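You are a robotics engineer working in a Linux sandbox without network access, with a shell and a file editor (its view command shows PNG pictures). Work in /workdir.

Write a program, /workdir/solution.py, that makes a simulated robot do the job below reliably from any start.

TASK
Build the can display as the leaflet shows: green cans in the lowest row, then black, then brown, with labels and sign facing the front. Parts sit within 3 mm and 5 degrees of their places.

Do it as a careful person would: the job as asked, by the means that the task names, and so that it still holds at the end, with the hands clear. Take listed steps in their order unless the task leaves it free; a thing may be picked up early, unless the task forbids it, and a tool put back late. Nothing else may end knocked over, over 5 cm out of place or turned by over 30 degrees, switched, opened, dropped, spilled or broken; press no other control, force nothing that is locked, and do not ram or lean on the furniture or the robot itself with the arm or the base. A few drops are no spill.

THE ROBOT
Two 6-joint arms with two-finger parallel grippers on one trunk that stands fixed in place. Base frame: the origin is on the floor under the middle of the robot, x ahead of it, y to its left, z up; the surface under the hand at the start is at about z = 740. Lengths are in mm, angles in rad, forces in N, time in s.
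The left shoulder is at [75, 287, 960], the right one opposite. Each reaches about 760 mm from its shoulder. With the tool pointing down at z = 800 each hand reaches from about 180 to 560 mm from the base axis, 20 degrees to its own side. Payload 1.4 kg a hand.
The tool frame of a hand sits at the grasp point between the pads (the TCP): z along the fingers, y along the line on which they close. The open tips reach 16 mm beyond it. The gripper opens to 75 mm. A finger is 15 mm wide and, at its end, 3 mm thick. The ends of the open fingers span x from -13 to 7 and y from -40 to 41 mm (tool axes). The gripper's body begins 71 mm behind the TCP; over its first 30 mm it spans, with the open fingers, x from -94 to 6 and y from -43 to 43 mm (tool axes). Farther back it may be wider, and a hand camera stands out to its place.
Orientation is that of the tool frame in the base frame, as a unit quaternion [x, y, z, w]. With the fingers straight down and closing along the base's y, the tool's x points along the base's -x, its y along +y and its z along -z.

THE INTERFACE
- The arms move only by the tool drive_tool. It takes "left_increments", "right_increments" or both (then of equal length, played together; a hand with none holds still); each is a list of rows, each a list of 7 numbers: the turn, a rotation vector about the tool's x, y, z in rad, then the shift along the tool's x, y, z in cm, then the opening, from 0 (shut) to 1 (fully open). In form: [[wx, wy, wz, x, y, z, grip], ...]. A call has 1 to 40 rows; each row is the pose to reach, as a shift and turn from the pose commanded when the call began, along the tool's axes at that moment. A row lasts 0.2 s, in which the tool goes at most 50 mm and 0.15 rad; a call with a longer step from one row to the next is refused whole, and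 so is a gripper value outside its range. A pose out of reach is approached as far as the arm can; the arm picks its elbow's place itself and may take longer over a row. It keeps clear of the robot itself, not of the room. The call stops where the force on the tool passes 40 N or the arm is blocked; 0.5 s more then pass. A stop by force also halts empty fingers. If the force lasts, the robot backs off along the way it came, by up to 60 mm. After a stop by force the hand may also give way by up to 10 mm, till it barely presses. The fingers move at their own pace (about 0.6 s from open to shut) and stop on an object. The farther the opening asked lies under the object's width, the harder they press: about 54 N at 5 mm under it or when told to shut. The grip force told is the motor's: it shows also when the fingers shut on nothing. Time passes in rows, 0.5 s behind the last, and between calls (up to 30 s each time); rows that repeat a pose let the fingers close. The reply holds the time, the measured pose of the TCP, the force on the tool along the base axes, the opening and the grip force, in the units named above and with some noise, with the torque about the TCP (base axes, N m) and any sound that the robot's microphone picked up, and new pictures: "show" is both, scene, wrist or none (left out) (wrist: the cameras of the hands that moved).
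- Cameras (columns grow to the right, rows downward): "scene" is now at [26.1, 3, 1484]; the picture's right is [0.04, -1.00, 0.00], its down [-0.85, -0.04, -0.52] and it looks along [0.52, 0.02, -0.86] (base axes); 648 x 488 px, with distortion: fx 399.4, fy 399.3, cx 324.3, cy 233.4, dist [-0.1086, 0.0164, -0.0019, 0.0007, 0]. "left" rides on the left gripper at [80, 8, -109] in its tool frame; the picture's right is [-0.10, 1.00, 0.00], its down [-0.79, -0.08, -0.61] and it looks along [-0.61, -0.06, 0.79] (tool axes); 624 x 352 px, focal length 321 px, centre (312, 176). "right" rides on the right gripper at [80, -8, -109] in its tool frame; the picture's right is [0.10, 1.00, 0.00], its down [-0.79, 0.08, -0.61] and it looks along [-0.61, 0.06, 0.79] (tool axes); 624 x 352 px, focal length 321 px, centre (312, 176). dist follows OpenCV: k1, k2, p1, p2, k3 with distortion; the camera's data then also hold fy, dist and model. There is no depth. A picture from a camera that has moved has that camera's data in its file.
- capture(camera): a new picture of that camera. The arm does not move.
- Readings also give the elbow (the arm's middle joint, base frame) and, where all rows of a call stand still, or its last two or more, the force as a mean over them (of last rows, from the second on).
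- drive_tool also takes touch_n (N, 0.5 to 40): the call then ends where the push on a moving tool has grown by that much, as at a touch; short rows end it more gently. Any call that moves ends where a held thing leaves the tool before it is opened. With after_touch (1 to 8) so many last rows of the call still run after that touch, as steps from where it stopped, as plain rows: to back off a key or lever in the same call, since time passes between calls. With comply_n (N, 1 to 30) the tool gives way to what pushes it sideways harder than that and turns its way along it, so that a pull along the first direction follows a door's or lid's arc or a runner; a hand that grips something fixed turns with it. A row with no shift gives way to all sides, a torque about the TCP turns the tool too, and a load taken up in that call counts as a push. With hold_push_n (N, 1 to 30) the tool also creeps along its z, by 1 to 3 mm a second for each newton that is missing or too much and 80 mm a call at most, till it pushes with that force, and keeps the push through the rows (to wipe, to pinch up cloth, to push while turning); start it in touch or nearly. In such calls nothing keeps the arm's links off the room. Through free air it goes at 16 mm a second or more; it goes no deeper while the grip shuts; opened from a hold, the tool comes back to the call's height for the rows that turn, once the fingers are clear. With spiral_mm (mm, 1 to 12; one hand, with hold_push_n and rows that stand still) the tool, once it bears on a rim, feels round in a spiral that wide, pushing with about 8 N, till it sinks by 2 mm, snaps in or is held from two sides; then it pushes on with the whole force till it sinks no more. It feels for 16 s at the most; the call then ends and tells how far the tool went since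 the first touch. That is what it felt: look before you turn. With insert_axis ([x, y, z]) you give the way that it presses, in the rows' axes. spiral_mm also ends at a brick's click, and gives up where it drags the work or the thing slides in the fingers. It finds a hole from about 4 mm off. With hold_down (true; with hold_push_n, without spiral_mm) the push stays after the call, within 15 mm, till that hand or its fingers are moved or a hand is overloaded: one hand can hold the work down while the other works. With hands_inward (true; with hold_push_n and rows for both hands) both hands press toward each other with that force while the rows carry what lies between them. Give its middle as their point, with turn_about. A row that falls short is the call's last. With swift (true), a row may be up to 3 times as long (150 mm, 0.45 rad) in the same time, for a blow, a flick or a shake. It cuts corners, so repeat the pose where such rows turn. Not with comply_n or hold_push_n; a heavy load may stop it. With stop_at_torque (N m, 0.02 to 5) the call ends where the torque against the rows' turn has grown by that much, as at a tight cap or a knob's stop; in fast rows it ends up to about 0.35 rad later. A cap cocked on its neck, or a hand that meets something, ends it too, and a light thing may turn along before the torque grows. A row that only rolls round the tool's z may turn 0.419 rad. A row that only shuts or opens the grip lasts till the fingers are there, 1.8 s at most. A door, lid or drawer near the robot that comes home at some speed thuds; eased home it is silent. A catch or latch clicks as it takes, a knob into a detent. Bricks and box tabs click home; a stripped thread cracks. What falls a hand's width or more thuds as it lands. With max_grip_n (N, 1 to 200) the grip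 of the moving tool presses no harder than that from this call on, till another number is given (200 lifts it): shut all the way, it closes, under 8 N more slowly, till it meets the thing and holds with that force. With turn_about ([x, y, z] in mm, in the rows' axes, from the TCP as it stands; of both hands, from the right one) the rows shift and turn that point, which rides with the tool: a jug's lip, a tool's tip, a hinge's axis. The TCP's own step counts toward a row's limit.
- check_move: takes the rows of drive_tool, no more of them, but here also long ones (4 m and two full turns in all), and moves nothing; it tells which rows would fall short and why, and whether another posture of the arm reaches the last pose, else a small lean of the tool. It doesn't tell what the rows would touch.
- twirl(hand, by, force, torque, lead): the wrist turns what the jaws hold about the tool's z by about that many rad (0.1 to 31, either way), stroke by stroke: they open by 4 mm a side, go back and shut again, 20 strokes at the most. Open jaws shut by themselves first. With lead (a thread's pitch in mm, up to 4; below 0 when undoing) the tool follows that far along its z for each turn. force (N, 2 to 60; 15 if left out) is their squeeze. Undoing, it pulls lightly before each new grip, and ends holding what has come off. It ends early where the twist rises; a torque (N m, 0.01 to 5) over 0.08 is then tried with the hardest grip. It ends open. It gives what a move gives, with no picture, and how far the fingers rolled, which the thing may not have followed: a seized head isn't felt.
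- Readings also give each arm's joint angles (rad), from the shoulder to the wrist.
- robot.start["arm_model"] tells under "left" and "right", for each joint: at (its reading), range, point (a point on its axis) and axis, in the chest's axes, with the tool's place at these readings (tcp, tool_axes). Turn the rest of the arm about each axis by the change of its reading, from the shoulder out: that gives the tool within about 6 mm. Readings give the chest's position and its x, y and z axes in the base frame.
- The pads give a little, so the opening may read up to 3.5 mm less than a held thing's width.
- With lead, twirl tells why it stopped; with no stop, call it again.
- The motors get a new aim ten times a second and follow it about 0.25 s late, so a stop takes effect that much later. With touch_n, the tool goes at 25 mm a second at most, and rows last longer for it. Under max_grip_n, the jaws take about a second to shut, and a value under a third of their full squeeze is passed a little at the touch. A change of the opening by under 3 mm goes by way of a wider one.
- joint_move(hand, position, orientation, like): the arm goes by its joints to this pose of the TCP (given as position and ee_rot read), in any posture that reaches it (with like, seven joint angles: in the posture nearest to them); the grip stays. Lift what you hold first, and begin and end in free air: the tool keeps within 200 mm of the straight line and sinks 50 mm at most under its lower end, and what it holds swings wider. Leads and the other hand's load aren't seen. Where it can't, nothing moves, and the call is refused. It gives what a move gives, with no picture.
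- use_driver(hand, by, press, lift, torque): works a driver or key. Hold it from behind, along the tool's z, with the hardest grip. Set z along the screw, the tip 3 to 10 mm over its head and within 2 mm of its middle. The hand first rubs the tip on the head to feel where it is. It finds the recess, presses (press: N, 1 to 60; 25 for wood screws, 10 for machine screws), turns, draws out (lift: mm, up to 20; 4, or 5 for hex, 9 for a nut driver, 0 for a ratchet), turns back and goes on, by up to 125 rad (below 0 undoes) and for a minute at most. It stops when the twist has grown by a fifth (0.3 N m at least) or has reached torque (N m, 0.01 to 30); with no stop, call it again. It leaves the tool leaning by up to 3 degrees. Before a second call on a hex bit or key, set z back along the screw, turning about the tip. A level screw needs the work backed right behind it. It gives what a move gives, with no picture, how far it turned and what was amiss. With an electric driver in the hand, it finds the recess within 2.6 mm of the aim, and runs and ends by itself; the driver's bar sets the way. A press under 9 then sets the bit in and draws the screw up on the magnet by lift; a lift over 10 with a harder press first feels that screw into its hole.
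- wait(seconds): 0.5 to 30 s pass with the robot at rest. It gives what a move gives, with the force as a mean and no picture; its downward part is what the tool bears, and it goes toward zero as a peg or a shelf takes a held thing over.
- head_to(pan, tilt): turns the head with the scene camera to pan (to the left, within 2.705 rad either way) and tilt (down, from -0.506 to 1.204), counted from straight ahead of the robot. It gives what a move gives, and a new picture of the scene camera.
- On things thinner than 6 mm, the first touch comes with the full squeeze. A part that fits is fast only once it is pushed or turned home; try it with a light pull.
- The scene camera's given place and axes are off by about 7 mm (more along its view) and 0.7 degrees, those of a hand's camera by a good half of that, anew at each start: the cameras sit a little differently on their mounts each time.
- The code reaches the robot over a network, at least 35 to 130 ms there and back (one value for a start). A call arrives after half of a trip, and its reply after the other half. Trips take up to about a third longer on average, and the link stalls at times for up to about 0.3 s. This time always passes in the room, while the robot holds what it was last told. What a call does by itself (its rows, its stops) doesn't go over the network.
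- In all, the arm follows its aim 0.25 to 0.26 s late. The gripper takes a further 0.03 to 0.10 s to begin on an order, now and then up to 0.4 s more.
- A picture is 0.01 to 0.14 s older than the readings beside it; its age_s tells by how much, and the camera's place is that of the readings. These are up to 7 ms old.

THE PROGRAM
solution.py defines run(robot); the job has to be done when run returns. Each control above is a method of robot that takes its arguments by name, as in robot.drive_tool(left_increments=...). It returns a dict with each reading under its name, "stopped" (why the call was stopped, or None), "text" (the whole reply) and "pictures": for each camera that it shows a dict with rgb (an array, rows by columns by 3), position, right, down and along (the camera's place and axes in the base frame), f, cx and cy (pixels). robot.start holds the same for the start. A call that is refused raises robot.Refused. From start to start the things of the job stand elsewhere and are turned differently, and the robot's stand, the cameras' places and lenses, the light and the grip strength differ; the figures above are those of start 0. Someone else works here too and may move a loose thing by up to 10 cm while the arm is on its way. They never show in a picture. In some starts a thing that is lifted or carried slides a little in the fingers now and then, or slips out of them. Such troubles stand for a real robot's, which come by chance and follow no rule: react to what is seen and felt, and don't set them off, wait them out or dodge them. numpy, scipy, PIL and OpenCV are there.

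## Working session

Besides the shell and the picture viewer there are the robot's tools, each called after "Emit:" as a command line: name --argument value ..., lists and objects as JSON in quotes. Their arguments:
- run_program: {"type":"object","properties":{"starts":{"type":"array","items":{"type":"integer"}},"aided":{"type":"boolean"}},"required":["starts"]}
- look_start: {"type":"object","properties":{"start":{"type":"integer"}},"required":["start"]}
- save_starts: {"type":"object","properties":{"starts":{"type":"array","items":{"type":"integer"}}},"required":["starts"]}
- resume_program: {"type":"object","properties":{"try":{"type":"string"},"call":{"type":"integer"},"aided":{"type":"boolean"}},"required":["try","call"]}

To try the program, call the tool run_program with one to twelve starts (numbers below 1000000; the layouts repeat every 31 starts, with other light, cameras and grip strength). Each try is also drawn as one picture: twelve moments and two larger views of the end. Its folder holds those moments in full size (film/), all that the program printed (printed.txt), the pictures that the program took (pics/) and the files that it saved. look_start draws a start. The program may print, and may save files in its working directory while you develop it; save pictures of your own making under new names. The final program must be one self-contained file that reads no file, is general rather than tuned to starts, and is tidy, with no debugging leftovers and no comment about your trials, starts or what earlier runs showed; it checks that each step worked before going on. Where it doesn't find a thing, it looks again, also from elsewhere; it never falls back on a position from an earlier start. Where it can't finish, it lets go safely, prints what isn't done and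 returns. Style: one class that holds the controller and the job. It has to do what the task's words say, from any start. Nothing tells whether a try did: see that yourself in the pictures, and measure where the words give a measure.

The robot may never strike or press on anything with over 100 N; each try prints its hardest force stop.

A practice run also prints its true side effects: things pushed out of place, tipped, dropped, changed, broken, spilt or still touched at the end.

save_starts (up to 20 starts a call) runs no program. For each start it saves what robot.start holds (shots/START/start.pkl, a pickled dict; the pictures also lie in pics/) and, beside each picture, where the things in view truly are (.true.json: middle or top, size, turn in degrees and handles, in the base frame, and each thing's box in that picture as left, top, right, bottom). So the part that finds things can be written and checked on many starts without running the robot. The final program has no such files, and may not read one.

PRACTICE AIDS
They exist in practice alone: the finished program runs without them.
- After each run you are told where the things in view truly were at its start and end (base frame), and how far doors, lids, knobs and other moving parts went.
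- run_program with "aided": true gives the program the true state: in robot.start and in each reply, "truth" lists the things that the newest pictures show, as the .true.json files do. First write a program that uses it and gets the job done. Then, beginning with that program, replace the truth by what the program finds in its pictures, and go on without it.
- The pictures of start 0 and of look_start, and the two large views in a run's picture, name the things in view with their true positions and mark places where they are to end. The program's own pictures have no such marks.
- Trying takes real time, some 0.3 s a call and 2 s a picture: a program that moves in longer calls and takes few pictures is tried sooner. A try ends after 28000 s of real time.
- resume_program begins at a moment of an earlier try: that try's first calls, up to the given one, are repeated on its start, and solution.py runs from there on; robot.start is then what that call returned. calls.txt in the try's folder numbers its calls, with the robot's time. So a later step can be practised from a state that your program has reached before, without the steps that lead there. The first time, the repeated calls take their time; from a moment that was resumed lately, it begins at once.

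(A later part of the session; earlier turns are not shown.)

```bash
cd /workdir; cat src/c_shapes.py src/c_work.py
```

```text
# ------------------------------------------------------------------ the parts
# A part's origin is the middle of its underside. Its front is -y; a side's low step is at -x.

BASE_TOP, SLOT_X, SLOT_HALF, SLOT_DEPTH = 25.0, 115.0, 105.5, 14.0
STEPS = ((-75.0, 28.0), (-13.0, 58.0), (49.0, 88.0))
POST_X, POST_TOP, POST_NOTCH, SIGN_NOTCH = 93.0, 175.0, 15.0, 8.0
SHELF_TOP, WELL_DEPTH = 12.0, 6.0
WELLS = {'long row': (-75.0, 0.0, 75.0), 'short row': (-40.0, 40.0)}
CAN_RADIUS, CAN_TOP = 26.5, 56.0
ROW_COLOURS = ('green', 'black', 'brown')
STANDING = spin(X, np.pi / 2)
NONE = np.zeros(3)


def edge(a, b, faces, darker=NONE, step=4.0):
    """Samples of an edge: point, direction, the normals of its two faces, and the darker way."""
    a, b = np.array(a, float), np.array(b, float)
    count = max(1, round(norm(b - a) / step))
    samples = np.tile(np.array([a, unit(b - a), *faces, darker], float), (count, 1, 1))
    samples[:, 0] += np.outer((np.arange(count) + 0.5) / count, b - a)
    return samples


def ring(x, z, radius, count, darker=0.0):
    """The rim of a round hole in a level face."""
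    out = spin(Z, np.arange(count) * 2 * np.pi / count)[:, :3, X]
    return np.stack([(x, 0, z) + radius * out, np.cross(EZ, out), EZ + 0 * out, -out, -darker * out], axis=1)


def rectangle(x0, x1, y0, y1):
    return [(x0, y0), (x1, y0), (x1, y1), (x0, y1)]


def sides_of(outline):
    corners = np.c_[outline, np.zeros(len(outline))]
    ends = np.roll(corners, -1, axis=0)
    normals = unit(np.cross(ends - corners, EZ))
    return zip(corners, ends, normals, np.roll(normals, 1, axis=0))


def prism(outline, low, high, step=4.0):
    edges = []
    for a, b, normal, before in sides_of(outline):
        edges += [edge(a + high * EZ, b + high * EZ, (EZ, normal), step=step),
                  edge(a + low * EZ, b + low * EZ, (-EZ, normal), step=step),
                  edge(a + low * EZ, a + high * EZ, (before, normal), step=step)]
    return np.vstack(edges)


def dark_patch(outline, height):
    return np.vstack([edge(a + height * EZ, b + height * EZ, (EZ, NONE), -normal)
                      for a, b, normal, _ in sides_of(outline)])


def make_shape(kind, edges, boxes, kg, **more):
    """Boxes are (low corner, high corner). Marks are points of the front that are greener than plain."""
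    boxes = np.array(boxes, float)
    corners = np.array([corner for box in boxes for corner in product(*box.T)])
    shape = Record(kind=kind, edges=edges, boxes=boxes, kg=kg, pegs=(), slits=(), marks=None, round=False,
                   middle=corners.mean(axis=0), hull=np.vstack([corners, edges[::4, 0]]), symmetric=False, pale=False)
    vars(shape).update(more)
    return shape


def front_marks(half, y, heights):
    return np.array([(x, y, z) for x in np.linspace(-half, half, 21) for z in heights])


def base_shape():
    slots = [dark_patch(rectangle(x - 5, x + 5, -SLOT_HALF, SLOT_HALF), BASE_TOP) for x in (-SLOT_X, SLOT_X)]
    edges = np.vstack([prism(rectangle(-135, 135, -120, 120), 0, BASE_TOP, 5), *slots])
    return make_shape('base', edges, [((-135, -120, 0), (135, 120, BASE_TOP))], 1.0,
                      marks=front_marks(85, -120, (10, 12.5, 15)), plain=-0.14, print_size=8, symmetric=True,
                      slits=[(x, y, BASE_TOP) for x in (-SLOT_X, SLOT_X) for y in range(-90, 91, 20)])


def side_shape():
    outline = [(-105, 0), (105, 0), (105, 175), (96.25, 175), (96.25, 160), (89.75, 160), (89.75, 175),
               (81, 175), (81, 88), (19, 88), (19, 58), (-43, 58), (-43, 28), (-105, 28)]
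    boxes = [((x, -4.5, 0), (105, 4.5, z)) for x, z in ((-105, 28), (-43, 58), (19, 88), (81, 175))]
    shape = make_shape('side', prism(outline, -4.5, 4.5, 3.5) @ STANDING[:3, :3].T, boxes, 0.08,
                       pegs=[(x, z, 16.3, 3.8) for x, z in STEPS], middle=np.array([33.0, 0, 49]), pale=True)
    shape.hull = np.vstack([shape.hull, [(x, 0, z + 16.3) for x, z in STEPS]])
    return shape


def shelf_shape(kind):
    edges = [prism(rectangle(-128, 128, -30, 30), 0, SHELF_TOP, 5)]
    edges += [ring(x, SHELF_TOP, 27.3, 36) for x in WELLS[kind]]
    edges += [ring(x, SHELF_TOP, 4.1, 10, darker=1.0) for x in (-SLOT_X, SLOT_X)]
    return make_shape(kind, np.vstack(edges), [((-128, -30, 0), (128, 30, SHELF_TOP))], 0.09, symmetric=True)


def sign_shape():
    outline = [(-128, 0), (-120.5, 0), (-120.5, 8), (-109.5, 8), (-109.5, 0), (109.5, 0), (109.5, 8),
               (120.5, 8), (120.5, 0), (128, 0), (128, 60), (-128, 60)]
    edges = np.vstack([prism(outline, -2.5, 2.5, 3.5), dark_patch(rectangle(-104.5, 104.5, 9.5, 53.5), 2.5)])
    return make_shape('sign', edges @ STANDING[:3, :3].T, [((-128, -2.5, 0), (128, 2.5, 60))], 0.05,
                      marks=front_marks(95, -2.5, (15, 22, 48)), plain=0.05, print_size=40, symmetric=True, pale=True)


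def can_shape():
    rim = ring(0, CAN_TOP - 1, CAN_RADIUS, 40)
    box = ((-CAN_RADIUS, -CAN_RADIUS, 0), (CAN_RADIUS, CAN_RADIUS, CAN_TOP))
    hull = np.vstack([rim[::3, 0] * (1, 1, 0) + z * EZ for z in (0, CAN_TOP / 2, CAN_TOP)])
    return make_shape('can', rim, [box], 0.13, round=True, hull=hull)


def finger_edges(opening):
    """The outline of both fingers in the tool's frame, as the hand's own camera sees it."""
    edges = []
    for side in (1, -1):
        for a, b, darker in (((5, -0.15, TIP), (-5.6, -0.15, TIP), -EZ),
                             ((-5.6, -0.15, TIP), (-42.8, 1, -30), EY),
                             ((8.5, 1.3, TIP), (9, 6.2, -13.8), -EY),
                             ((9, 6.2, -13.8), (9.3, 21, -50), -EY)):
            a, b = (np.array([a, b]) + EY * opening / 2) * (1, side, 1)
            edges.append(edge(a, b, (EX, NONE), darker * (1, side, 1), 2.0))
    return np.vstack(edges)


def outline_from(shape, eye):
    """A shape's edges, with the outlines of its round pieces as they lie for this eye."""
    if shape.round:
        toward = unit(eye * (1, 1, 0))
        graze = np.arccos(min(1.0, CAN_RADIUS / max(norm(eye[:2]), 1)))
        out = -shape.edges[:, 3]
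        facing = out @ toward > np.cos(graze)
        arcs = []
        for keep, radius, z in ((~facing, 26.5, 55.3), (facing, 26.2, 53.0), (facing, 26.3, 0.8)):
            arc = shape.edges[keep].copy()
            arc[:, 0] = out[keep] * radius + z * EZ
            arc[:, 2:4] = unit(eye - arc[:, 0])[:, None] * [[1], [0]]
            arcs.append(arc)
        if graze > 0.2:
            for way in apply(spin(Z, np.array([graze, -graze])), [toward])[:, 0]:
                arcs.append(edge(26.2 * way + 4 * EZ, 26.2 * way + 51 * EZ, (toward, NONE), step=3.5))
        return np.vstack(arcs)
    edges = [shape.edges]
    for x, z, height, radius in shape.pegs:
        toward = unit((eye - (x, 0, 0)) * (1, 1, 0))
        for way in (np.cross(EZ, toward), np.cross(toward, EZ)):
            foot = (x, 0, z) + radius * way
            edges.append(edge(foot + 2 * EZ, foot + (height - radius) * EZ, (toward, NONE), step=3.0))
    return np.vstack(edges)


SHAPES = {shape.kind: shape for shape in (
    base_shape(), side_shape(), shelf_shape('long row'), shelf_shape('short row'), sign_shape(), can_shape())}


# ------------------------------------------------------------------ solids: what is in the way

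def solids_of(boxes, t, is_round=False):
    """Each solid is (pose of its middle, half sizes, whether it is a cylinder)."""
    return [(t @ shift(*(low + high) / 2), (high - low) / 2, is_round) for low, high in np.array(boxes, float)]


def distances(points, solids):
    """The signed distance from each point to the nearest of the solids, up to 200 mm."""
    cloud = points.reshape(-1, 3)
    nearest = np.full(len(cloud), 200.0)
    for t, half, is_round in solids:
        local = np.abs((cloud - t[:3, 3]) @ t[:3, :3])
        beyond = local - half
        if is_round:
            beyond[:, X], beyond[:, Y] = np.hypot(local[:, X], local[:, Y]) - half[X], -1e3
        worst = np.maximum(np.maximum(beyond[:, X], beyond[:, Y]), beyond[:, Z])
        near = np.flatnonzero(worst < nearest)
        exact = norm(np.maximum(beyond[near], 0)) + np.minimum(worst[near], 0)
        nearest[near] = np.minimum(nearest[near], exact)
    return nearest.reshape(points.shape[:-1])


def behind_solids(eye, points, solids, grow):
    """Whether the solids, grown by so much, hide each point from the eye."""
    hidden = np.zeros(len(points), bool)
    for t, half, is_round in solids:
        start, way = (points - t[:3, 3]) @ t[:3, :3], (eye - points) @ t[:3, :3] + 1e-9
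        a, b = (-half - grow - start) / way, (half + grow - start) / way
        enter, leave = np.minimum(a, b), np.maximum(a, b)
        if is_round:
            speed = (way[:, :2] ** 2).sum(axis=1)
            middle = -(start * way)[:, :2].sum(axis=1) / speed
            chord = middle ** 2 - ((start[:, :2] ** 2).sum(axis=1) - (half[X] + grow) ** 2) / speed
            chord = np.sqrt(np.maximum(chord, 0))
            enter[:, X], leave[:, X] = middle - chord, middle + chord
        hidden |= np.maximum(enter.max(axis=1), 0) < np.minimum(leave.min(axis=1), 1)
    return hidden


def behind_balls(eye, points, centres, radii):
    rays, to_ball = points - eye, centres - eye
    length = norm(rays)[:, None]
    along = rays @ to_ball.T / length
    return (((to_ball ** 2).sum(axis=1) - along ** 2 < radii ** 2) & (along > 0) & (along < length)).any(axis=1)


# ------------------------------------------------------------------ where parts go and how they are taken

def make_places():
    """The places of the display in the base's frame, in the leaflet's order."""
    def place(name, kind, t, colour=None):
        return Record(name=name, kind=kind, pose=t, colour=colour, part=None, parent=None)

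    floor, rows = BASE_TOP - SLOT_DEPTH, list(zip(('lowest', 'middle', 'top'), ('long row', 'long row', 'short row'), STEPS))
    places = [place(f'{name} side', 'side', flat(x, 0, np.pi / 2, floor)) for name, x in (('left', -SLOT_X), ('right', SLOT_X))]
    places += [place(f'{name} shelf', kind, shift(0, y, floor + z)) for name, kind, (y, z) in rows]
    places.append(place('sign', 'sign', shift(0, POST_X, floor + POST_TOP - POST_NOTCH - SIGN_NOTCH)))
    for (name, kind, (y, z)), colour in list(zip(rows, ROW_COLOURS))[::-1]:
        places += [place(f'{colour} can {i + 1} of the {name} row', 'can', shift(x, y, floor + z + SHELF_TOP - WELL_DEPTH), colour)
                   for i, x in enumerate(WELLS[kind])]
    return places


def pinches(spots, headings, tilts, width, play, by_tips=False, best_tilt=0):
    """Rows of (tool pose, width, opening, cost). A spot is the TCP, or the lowest point of the tips, and a cost."""
    rows = []
    for (x, y, z, cost), heading, tilt in product(spots, headings, np.array(tilts) * RAD):
        z += (TIP * np.cos(tilt) + 5.5 * abs(np.sin(tilt))) * by_tips
        tool = shift(x, y, z) @ spin(Z, heading * RAD) @ spin(Y, -tilt) @ DOWN
        rows.append((tool, width, min(width + 2 * play, FULL_OPENING), cost + (8 if best_tilt else 2) * (tilt - best_tilt * RAD) ** 2))
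    return rows


def make_grasps(kind):
    if kind == 'base':
        rows = pinches([(x, y, BASE_TOP - 12, abs(y) / 100) for x in (-127.5, 127.5) for y in range(-80, 81, 40)],
                       (90, -90), (10, 20, 30, 40, 50), 15, 3.3, by_tips=True, best_tilt=40)
    elif kind == 'side':
        rows = pinches([(33, 0, 70, 0), (55, 0, 68, 0.7)], (0,), range(20, 66, 5), 9, 14)
        rows += pinches([(93, 0, 140, 3)], (0, 180), range(0, 50, 10), 9, 14)
    elif kind == 'sign':
        rows = pinches([(x, 0, 44, abs(x) / 25) for x in range(-80, 81, 20)], (0, 180), range(0, 56, 5), 5, 16)
    elif kind == 'can':
        rows = pinches([(0, 0, 38, 0), (0, 0, 46, 0.8)], range(0, 360, 10), range(10, 61, 10), 53, 11)
    else:
        wells = np.array(WELLS[kind])
        rows = pinches([(x, 0, 2.5, abs(x) / 25) for x in (0, 20, -20, 45, -45)], (0, 180), range(-20, 51, 10), 60, 8, by_tips=True)
        rows += pinches([(x, 0, SHELF_TOP - WELL_DEPTH, WEB_COST) for x in (wells[1:] + wells[:-1]) / 2],
                        (90, -90), range(0, 51, 10), wells[1] - wells[0] - 53.6, 10, by_tips=True)
    return Record(**{key: np.array(column) for key, column in zip(('tools', 'widths', 'openings', 'costs'), zip(*rows))})


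WEB_COST = 5.0
GRASPS = {kind: make_grasps(kind) for kind in SHAPES}
HOVER, LIFT = 48.0, 25.0


def backed(tools, far=HOVER):
    """The tool poses from which a grasp is approached: above it and behind it."""
    result = np.array(tools)
    result[..., :3, 3] += far * unit(EZ - result[..., :3, Z])
    return result


def way_in(kind):
    """How a part is worked into its place, which is the origin: its toe, and steps of (pose, push at the toe).

    The part goes in askew with its toe first, which finds the opening and leads the rest.
    """
    def step(at, push=(0, 0, 0), roll=0, pitch=0, yaw=0):
        turn = spin(Z, yaw * RAD) @ spin(Y, pitch * RAD) @ spin(X, roll * RAD)
        return shift(*at) @ about(toe, turn), np.array(push, float)

    if kind == 'side':
        toe, top = (-105, 0, 0), SLOT_DEPTH
        steps = [step((9, 2.3, top + 8), roll=10, pitch=-5), step((9, 2.3, top - 2), (0, 0, -0.3), 10, -5),
                 step((9, 0, top - 3), (0, -1.2, -0.5), 10, -5), step((8, 0, top - 7), (0, -0.8, -0.8), 2, -5),
                 step((-1, 0, top - 9), (-1.2, 0, -0.5), 0, -5), step((-1, 0, 3), (-1.2, 0, -0.5), 0, -1),
                 step((0, 0, -1), (-0.3, 0, -1))]
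    elif kind == 'sign':
        toe, top = (SLOT_X, 0, 0), POST_NOTCH + SIGN_NOTCH
        steps = [step((0, 1.2, top + 7), roll=10, pitch=3), step((0, 1.2, top - 2), (0, 0, -0.3), 10, 3),
                 step((0, 0, top - 3), (0, -0.6, -0.5), 10, 3), step((0, 0, top - 11), (0, -0.3, -0.5), 4, 3.5),
                 step((0, 0, top - 11), (0, 0, -0.5), 4, 1.3, -0.3), step((0, 0, top - 12), (0, 0, -0.5), 4, 1, 1.5),
                 step((0, 0, 6), (0, 0, -0.5)), step((2, 0, 5), (0.6, 0, -0.6)), step((-2, 0, 4), (-0.6, 0, -0.6)),
                 step((0, 0, -1), (0, 0, -1))]
    elif kind == 'can':
        toe = (CAN_RADIUS, 0, 0)
        steps = [step((-5, 0, WELL_DEPTH + 7), pitch=8), step((-5, 0, 1), (0, 0, -0.3), pitch=8),
                 step((1, 0, 0), (0.9, 0, -0.5), pitch=8), step((1, 0, -1), (0.7, 0, -1)), step((0, 0, -1), (0, 0, -1))]
    else:
        toe = (0, 0, 0)
        steps = [step((0, 0, 23)), step((0, 0, 14), (0, 0, -0.5)), step((0, 0, 9), (0, 0, -1.5)), step((0, 0, -1), (0, 0, -1.5))]
    return Record(toe=toe, poses=np.array([t for t, _ in steps]), pushes=np.array([push for _, push in steps]))


WAYS_IN = {kind: way_in(kind) for kind in SHAPES}
ENGAGED = {'side': 8.0, 'long row': 7.0, 'short row': 7.0, 'sign': 4.5, 'can': 3.5}


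def over_place(kind):
    """The pose of a part, seen from its place, at which its way in begins."""
    return shift(0, 0 if kind == 'side' else -14, 12) @ WAYS_IN[kind].poses[0]
```

```bash
cd /workdir; cat src/d_vision.py src/d_words.py
```

```text
# ------------------------------------------------------------------ pictures

ORIENTATIONS = 8
EDGE_NOISE = 0.4


def make_view(picture):
    """A picture without distortion, its lens, and the camera's pose as the robot tells it."""
    image = picture['rgb'].astype(np.float32)
    focal = np.array([picture['f'], picture.get('fy', picture['f'])], float)
    centre = np.array([picture['cx'], picture['cy']]) - 0.5
    mask = np.ones(image.shape[:2], np.uint8)
    if picture.get('dist') is not None:
        lens = np.array([[focal[0], 0, centre[0]], [0, focal[1], centre[1]], [0, 0, 1]])
        wider, centre = lens + [[0, 0, 30], [0, 0, 30], [0, 0, 0]], centre + 30
        maps = cv2.initUndistortRectifyMap(lens, np.array(picture['dist'], float), None, wider,
                                           (image.shape[1] + 60, image.shape[0] + 60), cv2.CV_32FC1)
        image = np.maximum(cv2.remap(image, *maps, cv2.INTER_CUBIC, borderMode=cv2.BORDER_REPLICATE), 0)
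        mask = cv2.remap(mask, *maps, cv2.INTER_NEAREST)
    axes = Rotation.from_matrix(np.transpose([picture[key] for key in ('right', 'down', 'along')]))
    mask = cv2.erode(mask, np.ones((7, 7)), borderValue=0)
    return Record(image=image, mask=mask, focal=focal, centre=centre, maps={},
                  told=pose(picture['position'], axes.as_matrix()))


def project(view, points):
    """Pixels of points that are given in the camera's frame."""
    return points[..., :2] / np.maximum(points[..., 2:], 1) * view.focal + view.centre


def in_picture(view, points):
    pixels = np.round(project(view, points))
    height, width = view.mask.shape
    columns, rows = (np.clip(pixels[..., i], 0, size - 1).astype(int) for i, size in enumerate((width, height)))
    return (view.mask[rows, columns] > 0) & (points[..., Z] > 25)


def colours_at(view, pixels):
    grid = pixels.reshape(len(pixels), -1, 2).astype(np.float32)
    colours = cv2.remap(view.image, grid, None, cv2.INTER_CUBIC, borderMode=cv2.BORDER_REPLICATE)
    return colours.reshape(pixels.shape[:-1] + (3,))


def mask_own_hand(view, mount, opening):
    """Blanks the fingers and the palm in the picture of the hand's own camera."""
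    palm = [(x, y, -69) for x in (-100, 9) for y in (-58, 58)]
    tip = [(9, 0, TIP), (9, 1.5, TIP), (-6, 0, TIP), (9, 6.5, -14), (-30, 0, -14), (9, 0, -14)]
    root = [(9, 0, -14), (9, 6.5, -14), (-30, 0, -14), (9.5, 29, -69), (-75, 0, -69), (9.5, 0, -69)]
    pieces = [(np.array(piece) + EY * opening / 2) * (1, side, 1) for piece in (tip, root) for side in (1, -1)]
    for piece in pieces + [palm]:
        hull = cv2.convexHull(np.round(project(view, apply(inverse(mount), piece))).astype(np.int32))
        cv2.fillConvexPoly(view.mask, hull, 0)
        cv2.polylines(view.mask, [hull], True, 0, 9)


def edge_maps(image, mask, blur):
    """For each orientation, how much more edge there is near a pixel than round about."""
    smooth = cv2.GaussianBlur(np.log(image + 20), (0, 0), 0.8)
    dx, dy = cv2.Sobel(smooth, -1, 1, 0) / 8, cv2.Sobel(smooth, -1, 0, 1) / 8
    xx, xy, yy = (np.einsum('ijk,ijk->ij', a, b) for a, b in ((dx, dx), (dx, dy), (dy, dy)))
    maps = []
    for angle in np.arange(ORIENTATIONS) * np.pi / ORIENTATIONS:
        c, s = np.float32(np.cos(angle)), np.float32(np.sin(angle))
        across = np.maximum(c * c * xx + 2 * c * s * xy + s * s * yy, 0)
        strength = np.clip((np.sqrt(across) - np.sqrt(np.maximum(xx + yy - across, 0))) / 0.06, 0, 1) * mask
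        maps.append(cv2.GaussianBlur(strength, (0, 0), blur) - cv2.blur(strength, (int(4 * blur) * 2 + 1,) * 2))
    return np.array(maps)


def rim_maps(image, mask, blur):
    """For each direction, how much a pale face ends that way near a pixel."""
    pale = cv2.GaussianBlur(np.log(image[..., 2] + 20), (0, 0), 0.6)
    dx, dy = cv2.Sobel(pale, -1, 1, 0) / 8, cv2.Sobel(pale, -1, 0, 1) / 8
    maps = []
    for angle in np.arange(2 * ORIENTATIONS) * np.pi / ORIENTATIONS:
        c, s = np.float32(np.cos(angle)), np.float32(np.sin(angle))
        maps.append(cv2.GaussianBlur(np.tanh(-(c * dx + s * dy) / 0.2) * mask, (0, 0), blur / 2))
    return np.array(maps)


def orientation_of(normals, count=ORIENTATIONS):
    return np.round(np.arctan2(normals[..., 1], normals[..., 0]) / np.pi * ORIENTATIONS).astype(int) % count


def edge_pixels(view, edges, t):
    """Where edge samples fall in the picture: pixels, normals, and the pixels' rates per nudge of t."""
    points = apply(t, edges[:, 0])
    lens = np.zeros((len(edges), 2, 3))
    lens[:, 0, 0] = lens[:, 1, 1] = 1
    lens[:, :, 2] = -points[:, :2] / points[:, 2:]
    lens = lens * view.focal[:, None] / points[:, 2, None, None] @ t[:3, :3]
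    along = unit(np.einsum('nij,nj->ni', lens, edges[:, 1]))
    rates = np.concatenate([lens, np.cross(edges[:, None, 0], lens)], axis=2)
    return project(view, points), along[:, ::-1] * (-1, 1), rates


def find_edges(view, pixels, normals, darker, reach):
    """How far along each normal the likeliest edge lies, and whether there is one."""
    steps = np.arange(-reach - 1, reach + 1.1, 0.5)
    lines = pixels[:, None] + steps[:, None] * normals[:, None]
    along = normals[:, None, ::-1] * (1.5, -1.5)
    before, middle, after = (colours_at(view, lines + k * along) for k in (-1, 0, 1))
    profile = (before + middle + after) / 3
    change = profile[:, 2:] - profile[:, :-2]
    slope = norm(change) / np.sqrt(3)
    centre = slope[:, 1:-1]
    peaks = (centre >= slope[:, :-2]) & (centre > slope[:, 2:]) & (centre > 2.5 + 0.012 * profile[:, 2:-2].mean(axis=2))
    peaks &= change[:, 1:-1].sum(axis=2) * darker[:, None] <= 0
    peaks &= centre > 0.5 * norm(after - before)[:, 2:-2]
    merit = peaks * np.minimum(centre, 25) * np.exp(-0.5 * (steps[2:-2] / (0.6 * reach)) ** 2)
    rows, best = np.arange(len(pixels)), merit.argmax(axis=1)
    a, b, c = (slope[rows, best + k] for k in range(3))
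    return steps[best + 2] + 0.25 * (a - c) / np.minimum(a - 2 * b + c, -1e-6), merit[rows, best] > 0


def refine(view, edges, expected, covariance, guess):
    """Draws a pose onto the picture's edges. Gives it with its information and share of hits."""
    prior, t = inverse(covariance), guess
    for reach in (4.0, 3.0, 2.0, 2.0):
        pixels, normals, rates = edge_pixels(view, edges, t)
        rates = np.einsum('ni,nij->nj', normals, rates)
        darker = (rates[:, :3] * edges[:, 4]).sum(axis=1)
        gaps, found = find_edges(view, pixels, normals, darker, reach)
        step, drift = np.zeros(6), offset(expected, t)
        for _ in range(3):
            rest = gaps - rates @ step
            weights = found / (1 + (rest / (0.3 * reach)) ** 2) ** 2 / EDGE_NOISE ** 2 / max(2, len(edges) / 30)
            information, pull = rates.T @ (rates * weights[:, None]), rates.T @ (weights * gaps)
            step = np.linalg.solve(information + prior, pull - prior @ drift)
        seen = t @ nudge(np.linalg.solve(information + 0.05 * prior, pull - 0.05 * prior @ drift))
        t = t @ nudge(step)
    drift = offset(expected, t)
    share = np.mean(found * np.exp(-0.5 * ((gaps - rates @ step) / 0.7) ** 2))
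    return Record(pose=t, seen=seen, information=information, share=share, surprise=drift @ prior @ drift)


def rough_guesses(view, edges, expected, covariance, random):
    """The few poses, out of all that the covariance allows, under which the edges fit best."""
    edges = edges[::len(edges) // 150 + 1]
    pixels, normals, rates = edge_pixels(view, edges, expected)
    root = np.linalg.cholesky(covariance)
    across = np.einsum('ni,nij->nj', normals, rates) @ root
    _, sizes, modes = np.linalg.svd(across / np.sqrt(len(edges)), full_matrices=False)
    if sizes[0] < 0.9:
        return [expected]
    blur = 1.2 if sizes[0] < 6 else 2.4
    if blur not in view.maps:
        view.maps[blur] = edge_maps(view.image, view.mask, blur)
    maps, kinds = view.maps[blur], orientation_of(normals)
    moves = (rates @ root @ modes.T).reshape(-1, 6).T.astype(np.float32)

    def merits(trials):
        at = (trials.astype(np.float32) @ moves).reshape(len(trials), -1, 2) + (pixels + 0.5).astype(np.float32)
        at = np.clip(at.astype(np.int32), 0, np.array(maps.shape[:0:-1], np.int32) - 1)
        return maps[kinds, at[..., 1], at[..., 0]].mean(axis=1) - 0.002 * (trials ** 2).sum(axis=1)

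    count = int(np.clip(12 * np.prod(1 + 1.5 * sizes / blur), 300, 30000))
    trials = random.normal(0, 1.4, (count, 6)) * (sizes > 0.3)
    trials[0] = 0
    trials = trials[np.argsort(-merits(trials))[:24]]
    for scale in (2.0, 1.2, 0.7, 0.4):
        steps = random.normal(size=(len(trials), 30, 6)) * np.minimum(0.6, scale * blur / (sizes + 1e-6)) * (sizes > 0.3)
        steps[:, 0] = 0
        near = trials[:, None] + steps
        trials = near[np.arange(len(near)), merits(near.reshape(-1, 6)).reshape(len(near), -1).argmax(axis=1)]
    chosen = []
    for trial in trials[np.argsort(-merits(trials))]:
        if len(chosen) < 4 and all(norm((trial - other) * sizes) > 2 for other in chosen):
            chosen.append(trial)
    return [expected @ nudge(root @ modes.T @ trial) for trial in chosen]


def match(view, edges, expected, covariance, random):
    """The best fit of the edges near the expected pose; 'lead' is its margin over another fit."""
    fits = [refine(view, edges, expected, covariance, guess)
            for guess in rough_guesses(view, edges, expected, covariance, random)]
    for fit in fits:
        fit.merit = fit.share - 0.006 * fit.surprise
    best = max(fits, key=lambda fit: fit.merit)
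    pixels, normals, _ = edge_pixels(view, edges, best.pose)
    best.lead = 1.0
    for fit in fits:
        apart = ((project(view, apply(fit.pose, edges[:, 0])) - pixels) * normals).sum(axis=1)
        if np.sqrt(np.mean(apart ** 2)) > 2:
            best.lead = min(best.lead, best.merit - fit.merit)
    return best


def from_above(view, camera, height, low, high, step):
    """The picture laid out on a level plane: columns go along x, rows along y. Also its mask."""
    to_camera = inverse(camera)
    lens = np.array([[view.focal[0], 0, view.centre[0]], [0, view.focal[1], view.centre[1]], [0, 0, 1]])
    warp = lens @ np.c_[to_camera[:3, :2] * step, apply(to_camera, (*low, height))]
    size = tuple(int(n) for n in (np.asarray(high) - low) / step)
    image, mask = (cv2.warpPerspective(layer, warp, size, flags=cv2.WARP_INVERSE_MAP | cv2.INTER_LINEAR)
                   for layer in (view.image, view.mask))
    depth = warp[2, 0] * np.arange(size[0]) + warp[2, 1] * np.arange(size[1])[:, None] + warp[2, 2]
    return image, cv2.erode(mask * (depth > 25), np.ones((3, 3)))


def candidates(view, camera, shape, floor, low, high, count):
    """The likeliest upright poses of a shape whose middle lies in a rectangle, by its top edges."""
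    step, rim = 2.5, 72
    edges = shape.edges[(shape.edges[:, 2:4, Z].max(axis=1) > 0.9) & (np.abs(shape.edges[:, 1, Z]) < 0.1)]
    edges = np.vstack([edges[::len(edges) // 160 + 1]] + [
        edge((x + way * radius, -2, z + height / 2), (x + way * radius, 2, z + height / 2), (EZ, -way * EX), step=0.5)
        for x, z, height, radius in shape.pegs for way in (1, -1)])
    kinds = orientation_of(edges[:, 1])
    weights = np.bincount(kinds)[kinds] ** -0.6
    low = np.array(low, float)
    make_maps = rim_maps if shape.pale else edge_maps
    maps = {z: make_maps(*from_above(view, camera, floor + z, low - rim * step, np.add(high, rim * step), step), 1.2)
            for z in set(np.round(edges[:, 0, Z]))}
    rows, columns = (size - 2 * rim for size in next(iter(maps.values())).shape[1:])
    shade = np.log(from_above(view, camera, floor + BASE_TOP, low - rim * step, np.add(high, rim * step), step)[0][..., 0] + 20)
    shade = np.minimum(cv2.morphologyEx(shade, cv2.MORPH_BLACKHAT, np.ones((7, 7))), 0.7) / 70
    yaws = [0.0] if shape.round else np.arange(0, 180 if shape.symmetric else 360, 2.5) * RAD
    merit, best_yaw = np.full((rows, columns), -1e3, np.float32), np.zeros((rows, columns))
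    for yaw in yaws:
        turned = edges @ spin(Z, yaw)[:3, :3].T
        total = np.zeros_like(merit)
        cells = np.round(turned[:, 0, :2] / step).astype(int) + rim
        kinds = orientation_of(turned[:, 2] + turned[:, 3], 2 * ORIENTATIONS)
        for (x, y), z, kind, weight in zip(cells, np.round(edges[:, 0, Z]), kinds, weights / weights.sum()):
            total += np.float32(weight) * maps[z][kind % len(maps[z]), y:y + rows, x:x + columns]
        for x, y, _ in np.round(apply(spin(Z, yaw), np.reshape(shape.slits, (-1, 3))) / step).astype(int) + rim:
            total += shade[y:y + rows, x:x + columns]
        best_yaw[total > merit] = yaw
        merit = np.maximum(merit, total)
    ys, xs = np.nonzero(merit == cv2.dilate(merit, np.ones((7, 7))))
    order = np.argsort(-merit[ys, xs])[:count]
    return [(flat(*(low + step * np.array([x, y])), best_yaw[y, x], floor), merit[y, x])
            for y, x in zip(ys[order], xs[order])]


# ------------------------------------------------------------------ print: labels, strip and sign

LABEL_HEIGHTS = np.arange(8.0, 49.0, 2.0)
LABEL_NORMALS = -spin(Z, np.arange(360) * RAD)[:, :3, Y]
# Patches of the label: from and to degrees right of its front, from and to height, how fully covered.
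LABEL_INK = ((-82, -73, 3, 52, 0.5), (70, 79, 3, 52, 0.5), (-29, 52, 34, 45, 0.3), (-28, -23, 34, 47, 0.9),
             (-13, -8, 34, 45, 0.9), (-1, 4, 34, 45, 0.9), (11, 16, 34, 45, 0.9), (24, 29, 34, 45, 0.9),
             (35, 39, 34, 39, 0.8), (46, 51, 34, 45, 0.9), (-31, 57, 22, 26, 0.35), (-31, 10, 9, 12, 0.25),
             (29, 60, 9, 12, 0.25), (-59, -57, 22, 42, 0.25), (-43, -41, 22, 42, 0.25), (-54, -46, 9, 20, 0.15))
LABEL_WHITE = ((-152, -101, 10, 46, 0.8), (92, 137, 12, 43, 1.0), (99, 130, 21, 38, 0.3))
# The channel that shows the print best, and how bright paper and ink are in it.
LABEL_TONES = {'green': (0, 0.55, 0.15), 'black': (2, 0.25, 0.9), 'brown': (2, 0.35, 0.8)}


def label_picture(colour):
    _, paper, ink = LABEL_TONES[colour]
    picture = np.full((len(LABEL_HEIGHTS), 360), paper)
    for patches, tone in ((LABEL_INK, ink), (LABEL_WHITE, 1.0)):
        for left, right, low, high, cover in patches:
            rows = (LABEL_HEIGHTS >= low) & (LABEL_HEIGHTS <= high)
            picture[np.ix_(rows, np.arange(left, right + 1))] = paper + cover * (tone - paper)
    return gaussian_filter(picture, (0.5, 1.5), mode=('nearest', 'wrap'))


def detail_of(picture, weights):
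    """An unrolled can without its shading."""
    picture = np.log(picture)
    mean, total = (gaussian_filter(a, (3, 14), mode=('nearest', 'wrap')) for a in (picture * weights, weights))
    return picture - mean / (total + 1e-6)


def label_match(colours, weights, colour):
    """How well an unrolled can fits the label, for each degree that the can may be turned by."""
    def correlate(a, b):
        return np.fft.irfft((np.fft.rfft(a) * np.conj(np.fft.rfft(b))).sum(axis=0))

    seen = detail_of(colours[..., LABEL_TONES[colour][0]], weights)
    model = detail_of(label_picture(colour), np.ones_like(weights))
    return correlate(seen * weights, model) / np.sqrt(
        ((seen ** 2 * weights).sum() + 1) * (correlate(weights, model ** 2) + 0.01 * weights.sum()))


def label_tones(colours, weights, turn):
    """How green and how brown a can is: by its paper, and by the print's contrast in red and blue."""
    picture = np.roll(label_picture('black'), turn, axis=1)
    paper = (gaussian_filter(picture, (0.7, 3), mode=('nearest', 'wrap')) < 0.3) & (weights > 0)
    red, green, blue = np.log(np.median(colours[paper if paper.any() else weights > 0], axis=0))
    model = detail_of(picture, weights) * weights
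    in_red, in_blue = (abs((detail_of(colours[..., channel], weights) * model).sum()) for channel in (0, 2))
    return np.array([green - red, 1.5 * red - blue - 1.5 * min(in_red / (in_blue + 1e-6), 1.0)])


def lead_of(scores):
    """The best of 360 scores, in degrees, and by how much it beats those of other turns."""
    best = int(scores.argmax())
    return best, scores[best] - np.roll(scores, -best)[14:-14].max()


# ------------------------------------------------------------------ the room

LEAFLET_HALF, LEAFLET_HEIGHT = 216.0, 380.0
TRUNK = [((-300, -425, 0), (160, 425, 920)), ((-300, -90, 0), (90, 90, 1600))]


def find_room(view, camera):
    """The x of the table's front edge, the y of its left edge and the leaflet's foot, if it shows."""
    step, low = 2.5, np.array([100.0, -400.0])
    image, mask = from_above(view, camera, TABLE, low, (1000, 750), step)
    xs, ys = (low[i] + step * np.arange(size) for i, size in enumerate(image.shape[1::-1]))
    warmth = np.log(image[..., 0] + 10) - np.log(image[..., 2] + 10)
    middle_x, middle_y = (xs > 320) & (xs < 620), (ys > 0) & (ys < 400)
    wood = (warmth > 0.6 * np.median(warmth[middle_y][:, middle_x])) & (mask > 0)
    front = xs[(xs < 400) & (wood[middle_y].mean(axis=0) < 0.45)].max(initial=150.0) + 8
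    left = ys[(ys > 300) & (wood[:, (xs > 280) & (xs < 820)].mean(axis=1) < 0.2)].min(initial=750.0)
    grid = np.stack([*np.meshgrid(*[step * np.arange(-104, 105)] * 2), np.zeros((209, 209))], axis=-1)
    best, leaflet = 0.55, None
    for yaw in np.arange(-24, 25, 2) * RAD:
        behind, beside = np.moveaxis(apply(spin(Z, -yaw), grid)[..., :2], -1, 0)
        sheet = (behind > 0) & (behind < 25) & (np.abs(beside) < LEAFLET_HALF)
        round_it = (behind > -15) & (behind < 25) & (np.abs(beside) < LEAFLET_HALF + 20) & ~sheet
        merit = cv2.filter2D(wood.astype(np.float32), -1, round_it / round_it.sum() - sheet / sheet.sum())
        merit *= (xs > 500) & (xs < 830)
        row, column = np.unravel_index(merit.argmax(), merit.shape)
        if merit[row, column] > best:
            best, leaflet = merit[row, column], flat(xs[column], ys[row], yaw)
    return front, left, leaflet
```

```bash
cd /workdir; cat src/e_est.py
```

```text
# ------------------------------------------------------------------ the robot at work

STOCK = {'base': 1, 'long row': 2, 'short row': 1, 'side': 2, 'sign': 1, 'can': 8}
REST_FLOOR = TABLE + 8
FREE = 1e4
SURE_OF_FRONT, GOOD_PLAN, ATTEMPTS = 0.12, 12.0, 10
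BASE_SPOT, FACING = (360.0, 0.0), -np.pi / 2
BASE_DRAG, BASE_GYRATION = 6.5, 105.0
UNSEEN_ROOM = [((150, -900, 0), (1000, 900, TABLE + 185)), ((620, -900, 0), (1000, 900, 1200)),
               ((-300, 465, 0), (1000, 900, 2000))]
# Per arm: the place of its root; zero, flex, sag and play of its joints; its camera's mount; the remainder.
ARM_DOUBT = np.array([spread(18, 1.0), [0.03, 0.03, 0.04, 0.08, 0.06, 0.06], [0.15] * 3 + [0.4] * 3,
                      [0.002] * 3 + [0.02] * 3, [0.003] * 6, spread((3, 3, 4.5), 0.3), spread(0.7, 0.17)])
JOINT_DRIFT = np.array([0.02, 0.02, 0.03, 0.1, 0.07, 0.07])
JOLT = np.array([[0.2], [0.15], [0.3], [0.1], [0.5], [0], [3]])
ROOT, ERRORS, MOUNT, SLACK = 0, slice(1, 5), 5, 6


class DisplayBuilder:
    """Keeps a picture of the world, moves the arms in it and builds the display."""

    def __init__(self, robot):
        self.robot = robot
        self.random = np.random.default_rng(0)
        self.state, self.covariance = np.zeros(0), np.zeros((0, 0))
        self.head = Record(name='scene', slot=self.allot(spread((6, 6, 9), 0.6)))
        self.left, self.right = self.hands = [self.make_hand(name) for name in ('left', 'right')]
        self.parts, self.base = [], None
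        self.room = Record(parent=None, pose=shift(), slot=self.allot(np.zeros(6)), front=175.0, left=450.0,
                           rest=[], solids=solids_of(UNSEEN_ROOM, shift()))
        self.places = make_places()
        self.take_readings(robot.start)

    def make_hand(self, name):
        start = self.robot.start
        arm = arm_geometry(start, name)
        joints = np.array(start[name + '_joint angles'])[JOINTS]
        tool = shift(*arm.root) @ link_frames(arm, joints)[6]
        view = make_view(start['pictures'][name])
        mask_own_hand(view, inverse(tool) @ view.told, FULL_OPENING)
        return Record(name=name, arm=arm, slot=self.allot(ARM_DOUBT.ravel()), joints=joints, aim=joints, command=tool,
                      mount=inverse(tool) @ view.told, field=Record(mask=view.mask, focal=view.focal, centre=view.centre),
                      grip=FULL_OPENING, lag=np.zeros(6),
                      way=np.zeros(6, int), lags=FRICTION_LAG.copy(), side=1 if name == 'left' else -1, held=None)

    # ---- what is believed about arms, cameras and parts

    def allot(self, doubt):
        first = len(self.state)
        self.state = np.concatenate([self.state, np.zeros(len(doubt))])
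        self.covariance = np.pad(self.covariance, (0, len(doubt)))
        self.covariance[first:, first:] = np.diag(np.square(doubt))
        return np.arange(first, len(self.state))

    def errors(self, hand):
        return self.state[hand.slot].reshape(-1, 6)

    def true_joints(self, hand):
        terms = error_terms(hand.arm, hand.joints, hand.joints - hand.aim)
        return hand.joints + (terms * self.errors(hand)[ERRORS]).sum(axis=0)

    def root(self, hand):
        return shift(*hand.arm.root) @ nudge(self.errors(hand)[ROOT])

    def links(self, hand, joints):
        frames = self.root(hand) @ link_frames(hand.arm, joints)
        frames[..., 6, :, :] = frames[..., 6, :, :] @ nudge(self.errors(hand)[SLACK])
        return frames

    def frame(self, thing):
        """The true pose of a hand, a view or a part, and its nudge per change of the state."""
        rates = np.zeros((6, len(self.state)))
        if thing is None:
            return shift(), rates
        if hasattr(thing, 'arm'):
            frames = self.links(thing, self.true_joints(thing))
            tool = frames[6]
            axes, pivots = joint_axes(thing.arm, frames)
            twists = np.c_[np.cross(axes, tool[:3, 3] - pivots) @ tool[:3, :3], axes @ tool[:3, :3]].T
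            terms = error_terms(thing.arm, thing.joints, thing.joints - thing.aim)
            rates[:, thing.slot] = np.hstack([adjoint(inverse(tool) @ self.root(thing)),
                                              *(twists * term for term in terms), np.zeros((6, 6)), np.eye(6)])
            return tool, rates
        local = thing.pose @ nudge(self.state[thing.slot])
        outer, rates = self.frame(thing.parent)
        rates = adjoint(inverse(local)) @ rates
        rates[:, thing.slot] += np.eye(6)
        return outer @ local, rates

    def where(self, thing):
        return self.frame(thing)[0]

    def relation(self, viewer, thing):
        """The pose of a thing as seen from another, and its nudge per change of the state."""
        (a, a_rates), (b, b_rates) = self.frame(viewer), self.frame(thing)
        seen = inverse(a) @ b
        return seen, b_rates - adjoint(inverse(seen)) @ a_rates

    def doubt(self, viewer, thing):
        rates = self.relation(viewer, thing)[1]
        return rates @ self.covariance @ rates.T

    def fuse(self, viewer, thing, seen, information):
        """Takes in a measured pose of a thing: one iterated Kalman update."""
        total = np.zeros(len(self.state))
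        for _ in range(3):
            expected, rates = self.relation(viewer, thing)
            cross = self.covariance @ rates.T
            gain = cross @ np.linalg.solve(np.eye(6) + information @ rates @ cross, information)
            step = gain @ (offset(expected, seen) + rates @ total) - total
            self.state, total = self.state + step, total + step
        self.covariance = self.covariance - gain @ cross.T
        self.covariance = (self.covariance + self.covariance.T) / 2
        for part in self.parts:
            part.pose = part.pose @ nudge(self.state[part.slot])
            self.state[part.slot] = 0

    def pin(self, viewer, thing, seen, doubt):
        self.fuse(viewer, thing, seen, np.diag(1 / np.square(doubt)))

    def loosen(self, part, doubt):
        self.covariance[part.slot, part.slot] += np.square(doubt)

    def restate(self, slot, rates):
        """Lets these numbers of the state stand for this mix of the old ones."""
        self.covariance[slot] = rates @ self.covariance
        self.covariance[:, slot] = self.covariance @ rates.T

    def attach(self, part, parent):
        """Makes a part ride with a hand or another part, or with nothing."""
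        part.pose, rates = self.relation(parent, part)
        part.parent = parent
        self.restate(part.slot, rates)

    def put(self, part, parent, t, doubt):
        """Forgets where a part was and takes it to be at t."""
        part.parent, part.pose = parent, t
        self.restate(part.slot, np.zeros((6, len(self.state))))
        self.loosen(part, doubt)

    def turn_belief(self, part, angle):
        """Turns what is believed of a part about its own upright axis."""
        part.pose = part.pose @ spin(Z, angle)
        self.restate(part.slot, adjoint(spin(Z, -angle)) @ np.eye(len(self.state))[part.slot])

    def take_readings(self, reply):
        for hand in self.hands:
            joints = np.array(reply[hand.name + '_joint angles'])[JOINTS]
            if reply.get('stopped'):
                hand.command = shift(*hand.arm.root) @ link_frames(hand.arm, joints)[6]
                hand.aim = joints
            kept, slack = np.exp(-norm(joints - hand.joints) / 0.6), hand.slot[-6:]
            self.state[slack] *= kept
            self.restate(slack, kept * np.eye(len(self.state))[slack])
            self.covariance[slack, slack] += (1 - kept ** 2) * ARM_DOUBT[SLACK] ** 2
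            swing = np.minimum(np.abs(joints - hand.aim - hand.lag), 0.05)
            self.covariance[hand.slot[6:12], hand.slot[6:12]] += (JOINT_DRIFT * swing) ** 2
            hand.joints, hand.lag, hand.opening = joints, joints - hand.aim, reply[hand.name + '_grip_width']

    def of_kind(self, *kinds):
        return [part for part in self.parts if part.shape.kind in kinds]

    def known(self, *kinds):
        return [part for part in self.of_kind(*kinds) if not part.lost]

    def solids(self, parts):
        return [solid for part in parts for solid in solids_of(part.shape.boxes, self.where(part), part.shape.round)]

    def in_room(self, solids):
        t = self.where(self.room)
        return [(t @ middle, half, is_round) for middle, half, is_round in solids]

    def balls(self, hand):
        return arm_balls(self.links(hand, self.true_joints(hand)), hand.opening)

    # ---- seeing

    def picture(self, camera):
        """A new view from the head or a hand."""
        view = make_view(self.robot.capture(camera=camera.name)['pictures'][camera.name])
        if camera is self.head:
            view.parent, view.pose, view.slot = None, view.told, camera.slot
            return view
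        view.parent, view.pose, view.slot = camera, camera.mount, camera.slot.reshape(-1, 6)[MOUNT]
        if camera.opening > FULL_OPENING - 3 and np.trace(self.doubt(camera, view)[:3, :3]) > 0.5:
            self.match_fingers(view, camera)
        mask_own_hand(view, self.relation(camera, view)[0], camera.opening)
        view.maps.clear()
        return view

    def match_fingers(self, view, hand):
        """Finds how the camera really sits on the hand, from the fingers in its picture."""
        expected = self.relation(view, hand)[0]
        edges = finger_edges(hand.opening)
        edges = edges[project(view, apply(expected, edges[:, 0]))[:, 1] < 255]
        fit = match(view, edges, expected, self.doubt(view, hand), self.random)
        if fit.share > 0.5 and fit.lead > 0.05:
            self.take_fit(view, hand, fit)

    def take_fit(self, view, thing, fit):
        floor = np.diag(spread(0.1 + norm(fit.pose[:3, 3]) / 1500, 0.1) ** 2)
        self.fuse(view, thing, fit.seen, fit.information @ inverse(np.eye(6) + floor @ fit.information))

    def unhidden(self, view, camera, points, part=None):
        """Which points of the room this view shows. The part that they lie on hides none of them."""
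        shown = in_picture(view, apply(inverse(camera), points))
        if shown.any():
            eye, rest = camera[:3, 3], points[shown]
            if not hasattr(view, 'solids'):
                view.solids = [(other, self.solids([other])) for other in self.parts if not other.lost]
                view.balls = [self.balls(hand) for hand in self.hands if hand is not view.parent]
            solids = self.in_room(self.room.rest) + [solid for other, own in view.solids if other is not part for solid in own]
            hidden = behind_solids(eye, rest, solids, -0.3)
            for centres, radii in view.balls:
                hidden |= behind_balls(eye, rest, centres, radii + 5)
            shown[shown] = ~hidden
        return shown

    def visible_edges(self, view, camera, shape, t, part=None):
        eye = apply(inverse(t), camera[:3, 3])
        edges = outline_from(shape, eye)
        rays = unit(eye - edges[:, 0])
        facing = np.einsum('nkj,nj->nk', edges[:, 2:4], rays).max(axis=1) > 0.08
        edges = edges[facing & (np.abs((edges[:, 1] * rays).sum(axis=1)) < 0.95)]
        edges = edges[self.unhidden(view, camera, apply(t, edges[:, 0]), part)]
        if shape.round:
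            return edges
        return edges[~behind_solids(eye, edges[:, 0], solids_of(shape.boxes[:3] if shape.pegs else shape.boxes, shift()), -0.6)]

    def fit_part(self, view, part, leeway=0.0):
        """The fit of a part in a view, or None if too little of it is in sight."""
        camera, t = self.where(view), self.where(part)
        edges = self.visible_edges(view, camera, part.shape, t, part)
        if len(edges) < 25:
            return None
        doubt = self.doubt(view, part) + np.diag(spread(0.3, 0.1) ** 2 + leeway ** 2)
        fit = match(view, edges, inverse(camera) @ t, doubt, self.random)
        moved = norm(project(view, apply(fit.pose, edges[:, 0])) - project(view, apply(inverse(camera) @ t, edges[:, 0])))
        if moved.mean() > 6:
            edges = self.visible_edges(view, t @ inverse(fit.pose), part.shape, t, part)
            if len(edges) < 25:
                return None
            again = refine(view, edges, inverse(camera) @ t, doubt, fit.pose)
            vars(fit).update(vars(again))
        fit.count = len(edges)
        fit.good = fit.share > 0.5 and fit.lead > 0.06 and fit.surprise < 30
        return fit

    def look(self, camera):
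        """Takes a picture and brings every part in it up to date. Gives the view."""
        view = self.picture(camera)
        view.seen = []
        self.match_all(view)
        self.match_each(view)
        if len(view.odd) > len(view.seen):
            self.loosen(camera, spread(2, 0.2) if camera is self.head else (ARM_DOUBT * JOLT).ravel())
            self.match_all(view)
            self.match_each(view)
        for part, share in view.odd:
            if part.parent is None:
                leeway = self.standing_doubt(part.shape, 6, 2.5)
                fit = self.fit_part(view, part, leeway)
                if fit and fit.good and fit.share > max(0.62, min(share + 0.15, 0.75)):
                    self.loosen(part, leeway)
                    self.take_fit(view, part, fit)
                    view.seen.append(part.number)
        view.missed = [part.number for part, share in view.odd if share < 0.35 and part.number not in view.seen]
        for number in view.missed:
            self.parts[number].misses += 1
        for number in view.seen:
            self.parts[number].misses = 0
            self.read_print(view, self.parts[number])
        return view

    def match_all(self, view):
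        """Where the camera's pose is in doubt, finds it from all standing parts at once."""
        parts = [part for part in self.parts if not part.lost and (part.parent is None or part.place)]
        if not parts or np.trace(self.doubt(view, parts[0])[:3, :3]) < 25:
            return
        camera, anchor = self.where(view), self.where(parts[0])
        edges = []
        for part in parts:
            t = self.where(part)
            own, t = self.visible_edges(view, camera, part.shape, t, part), inverse(anchor) @ t
            edges.append(own @ t[:3, :3].T + np.outer(np.eye(5)[0], t[:3, 3]))
        edges = np.vstack(edges)
        if len(edges) > 60:
            fit = match(view, edges, inverse(camera) @ anchor, self.doubt(view, parts[0]), self.random)
            if fit.share > 0.2 and fit.lead > 0.03:
                middle = shift(*edges[:, 0].mean(axis=0))
                rough = adjoint(middle) * spread(3, 0.8)
                self.fuse(view, parts[0], fit.seen, fit.information @ inverse(np.eye(6) + rough @ rough.T @ fit.information))

    def match_each(self, view):
        """Fits the parts one by one, the best shown first. Those in sight that do not fit are odd."""
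        eye = self.where(view)
        waiting = [(len(self.visible_edges(view, eye, part.shape, self.where(part), part)), part.number)
                   for part in self.parts if not part.lost and part.number not in view.seen]
        waiting = [self.parts[i] for count, i in sorted(waiting, reverse=True) if count >= 25]
        for _ in range(2):
            before, view.odd = len(view.seen), []
            for part in waiting:
                fit = self.fit_part(view, part)
                if fit and fit.good:
                    self.take_fit(view, part, fit)
                    view.seen.append(part.number)
                elif fit:
                    view.odd.append((part, fit.share))
            waiting = [part for part in waiting if part.number not in view.seen]
            if len(view.seen) == before:
                break

    def read_print(self, view, part):
        """Learns from what is printed on a part which way it faces."""
        camera, t = self.where(view), self.where(part)
        scale = view.focal[0] / norm(t[:3, 3] - camera[:3, 3])

        def sample(points, normals, least=0.2):
            points, normals = apply(t, points), normals @ t[:3, :3].T
            facing = (unit(camera[:3, 3] - points) * normals).sum(axis=-1)
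            shown = self.unhidden(view, camera, points.reshape(-1, 3), part).reshape(facing.shape)
            colours = np.maximum(colours_at(view, project(view, apply(inverse(camera), points))), 0) + 8
            return colours, shown * np.maximum(facing - least, 0)

        if part.shape.round:
            colours, weights = sample(26.2 * LABEL_NORMALS + LABEL_HEIGHTS[:, None, None] * EZ, LABEL_NORMALS)
            if weights.sum() > 100:
                self.read_label(part, colours, weights, np.sqrt(weights.sum()) * scale / 20)
        elif part.shape.marks is not None and part.front < 2 * SURE_OF_FRONT:
            for sign in (1, -1):
                colours, weights = sample(part.shape.marks * (sign, sign, 1), -sign * EY,
                                          max(0.2, 1.3 / scale / part.shape.print_size))
                greenness = np.log(colours[:, 1] / colours[:, 0]) - part.shape.plain
                part.front += sign * scale * np.mean(weights * np.clip(greenness / 0.1, -1, 1.5))
            if part.front < 0:
                self.turn_belief(part, np.pi)
                part.front *= -1

    def read_label(self, part, colours, weights, worth):
        scores = max((label_match(colours, weights, colour) for colour in ROW_COLOURS), key=np.max)
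        turn, lead = lead_of(scores)
        worth *= np.clip(lead / 0.2, 0.2, 1)
        part.tones.append((*label_tones(colours, weights, turn), worth))
        part.label = 0.6 * part.label + worth * scores
        turn, part.front = lead_of(part.label)
        part.label = np.roll(part.label, -turn)
        self.turn_belief(part, turn * RAD)

    def colour_of(self, can):
        """The three greenest cans are the green ones, and the two brownest of the rest the brown."""
        def tone(part, which):
            tones = np.array(part.tones + [(-0.1, -0.5, 0.01)])
            return np.average(tones[:, which], weights=tones[:, 2])

        cans = sorted(self.of_kind('can'), key=lambda part: -tone(part, 0))
        cans[3:] = sorted(cans[3:], key=lambda part: -tone(part, 1))
        return ('green', 'green', 'green', 'brown', 'brown', 'black', 'black', 'black')[
            [part.number for part in cans].index(can.number)]

    def search(self, view, shape, floor, low, high, most, part=None):
        """Fits of a shape, upright on this floor, in places that no other part takes. The best come first."""
        camera = self.where(view)
        taken = self.solids([other for other in self.parts if other is not part and not other.lost])
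        doubt = np.diag(spread((3, 3, 5), (0.5, 0.5, 2)) ** 2)
        fits = []
        for t, merit in candidates(view, camera, shape, floor, low, high, 6 + 2 * most):
            edges = self.visible_edges(view, camera, shape, t, part)
            if len(edges) >= (30 if shape.round else 60) and np.mean(distances(apply(t, shape.hull), taken) < 0) < 0.1:
                fits.append(match(view, edges, inverse(camera) @ t, doubt, self.random))
                fits[-1].place, fits[-1].merit = t, merit
        return sorted((fit for fit in fits if fit.share > 0.4), key=lambda fit: -fit.merit - 0.3 * fit.share)

    def discover(self, view):
        """Adds the parts that this view shows and that were not known yet, or were lost."""
        for kind, count in STOCK.items():
            shape, wanted = SHAPES[kind], count - len(self.known(kind))
            floor = REST_FLOOR if shape.pale else TABLE
            for fit in self.search(view, shape, floor, (180, -620), (800, 620), wanted) if wanted else []:
                overlap = np.mean(distances(apply(fit.place, shape.hull), self.solids(self.known(*STOCK))) < 2)
                if len(self.known(kind)) < count and overlap < 0.1:
                    if len(self.of_kind(kind)) < count:
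                        self.parts.append(Record(number=len(self.parts), shape=shape, slot=self.allot(np.zeros(6)),
                                                 lost=True, place=None))
                    part = next(part for part in self.of_kind(kind) if part.lost)
                    vars(part).update(lost=False, misses=0, front=0.0, tones=[], label=np.zeros(360))
                    self.put(part, None, fit.place, self.standing_doubt(shape, 30, 5))
                    self.take_fit(view, part, fit)
        vars(view).pop('solids', None)

    @staticmethod
    def standing_doubt(shape, mm, degrees):
        lean = {'side': (1.5, 0.1), 'sign': (3.0, 0.1)}.get(shape.kind, (0.03, 0.03))
        return spread((mm, mm, 0.2), (*lean, degrees))
```

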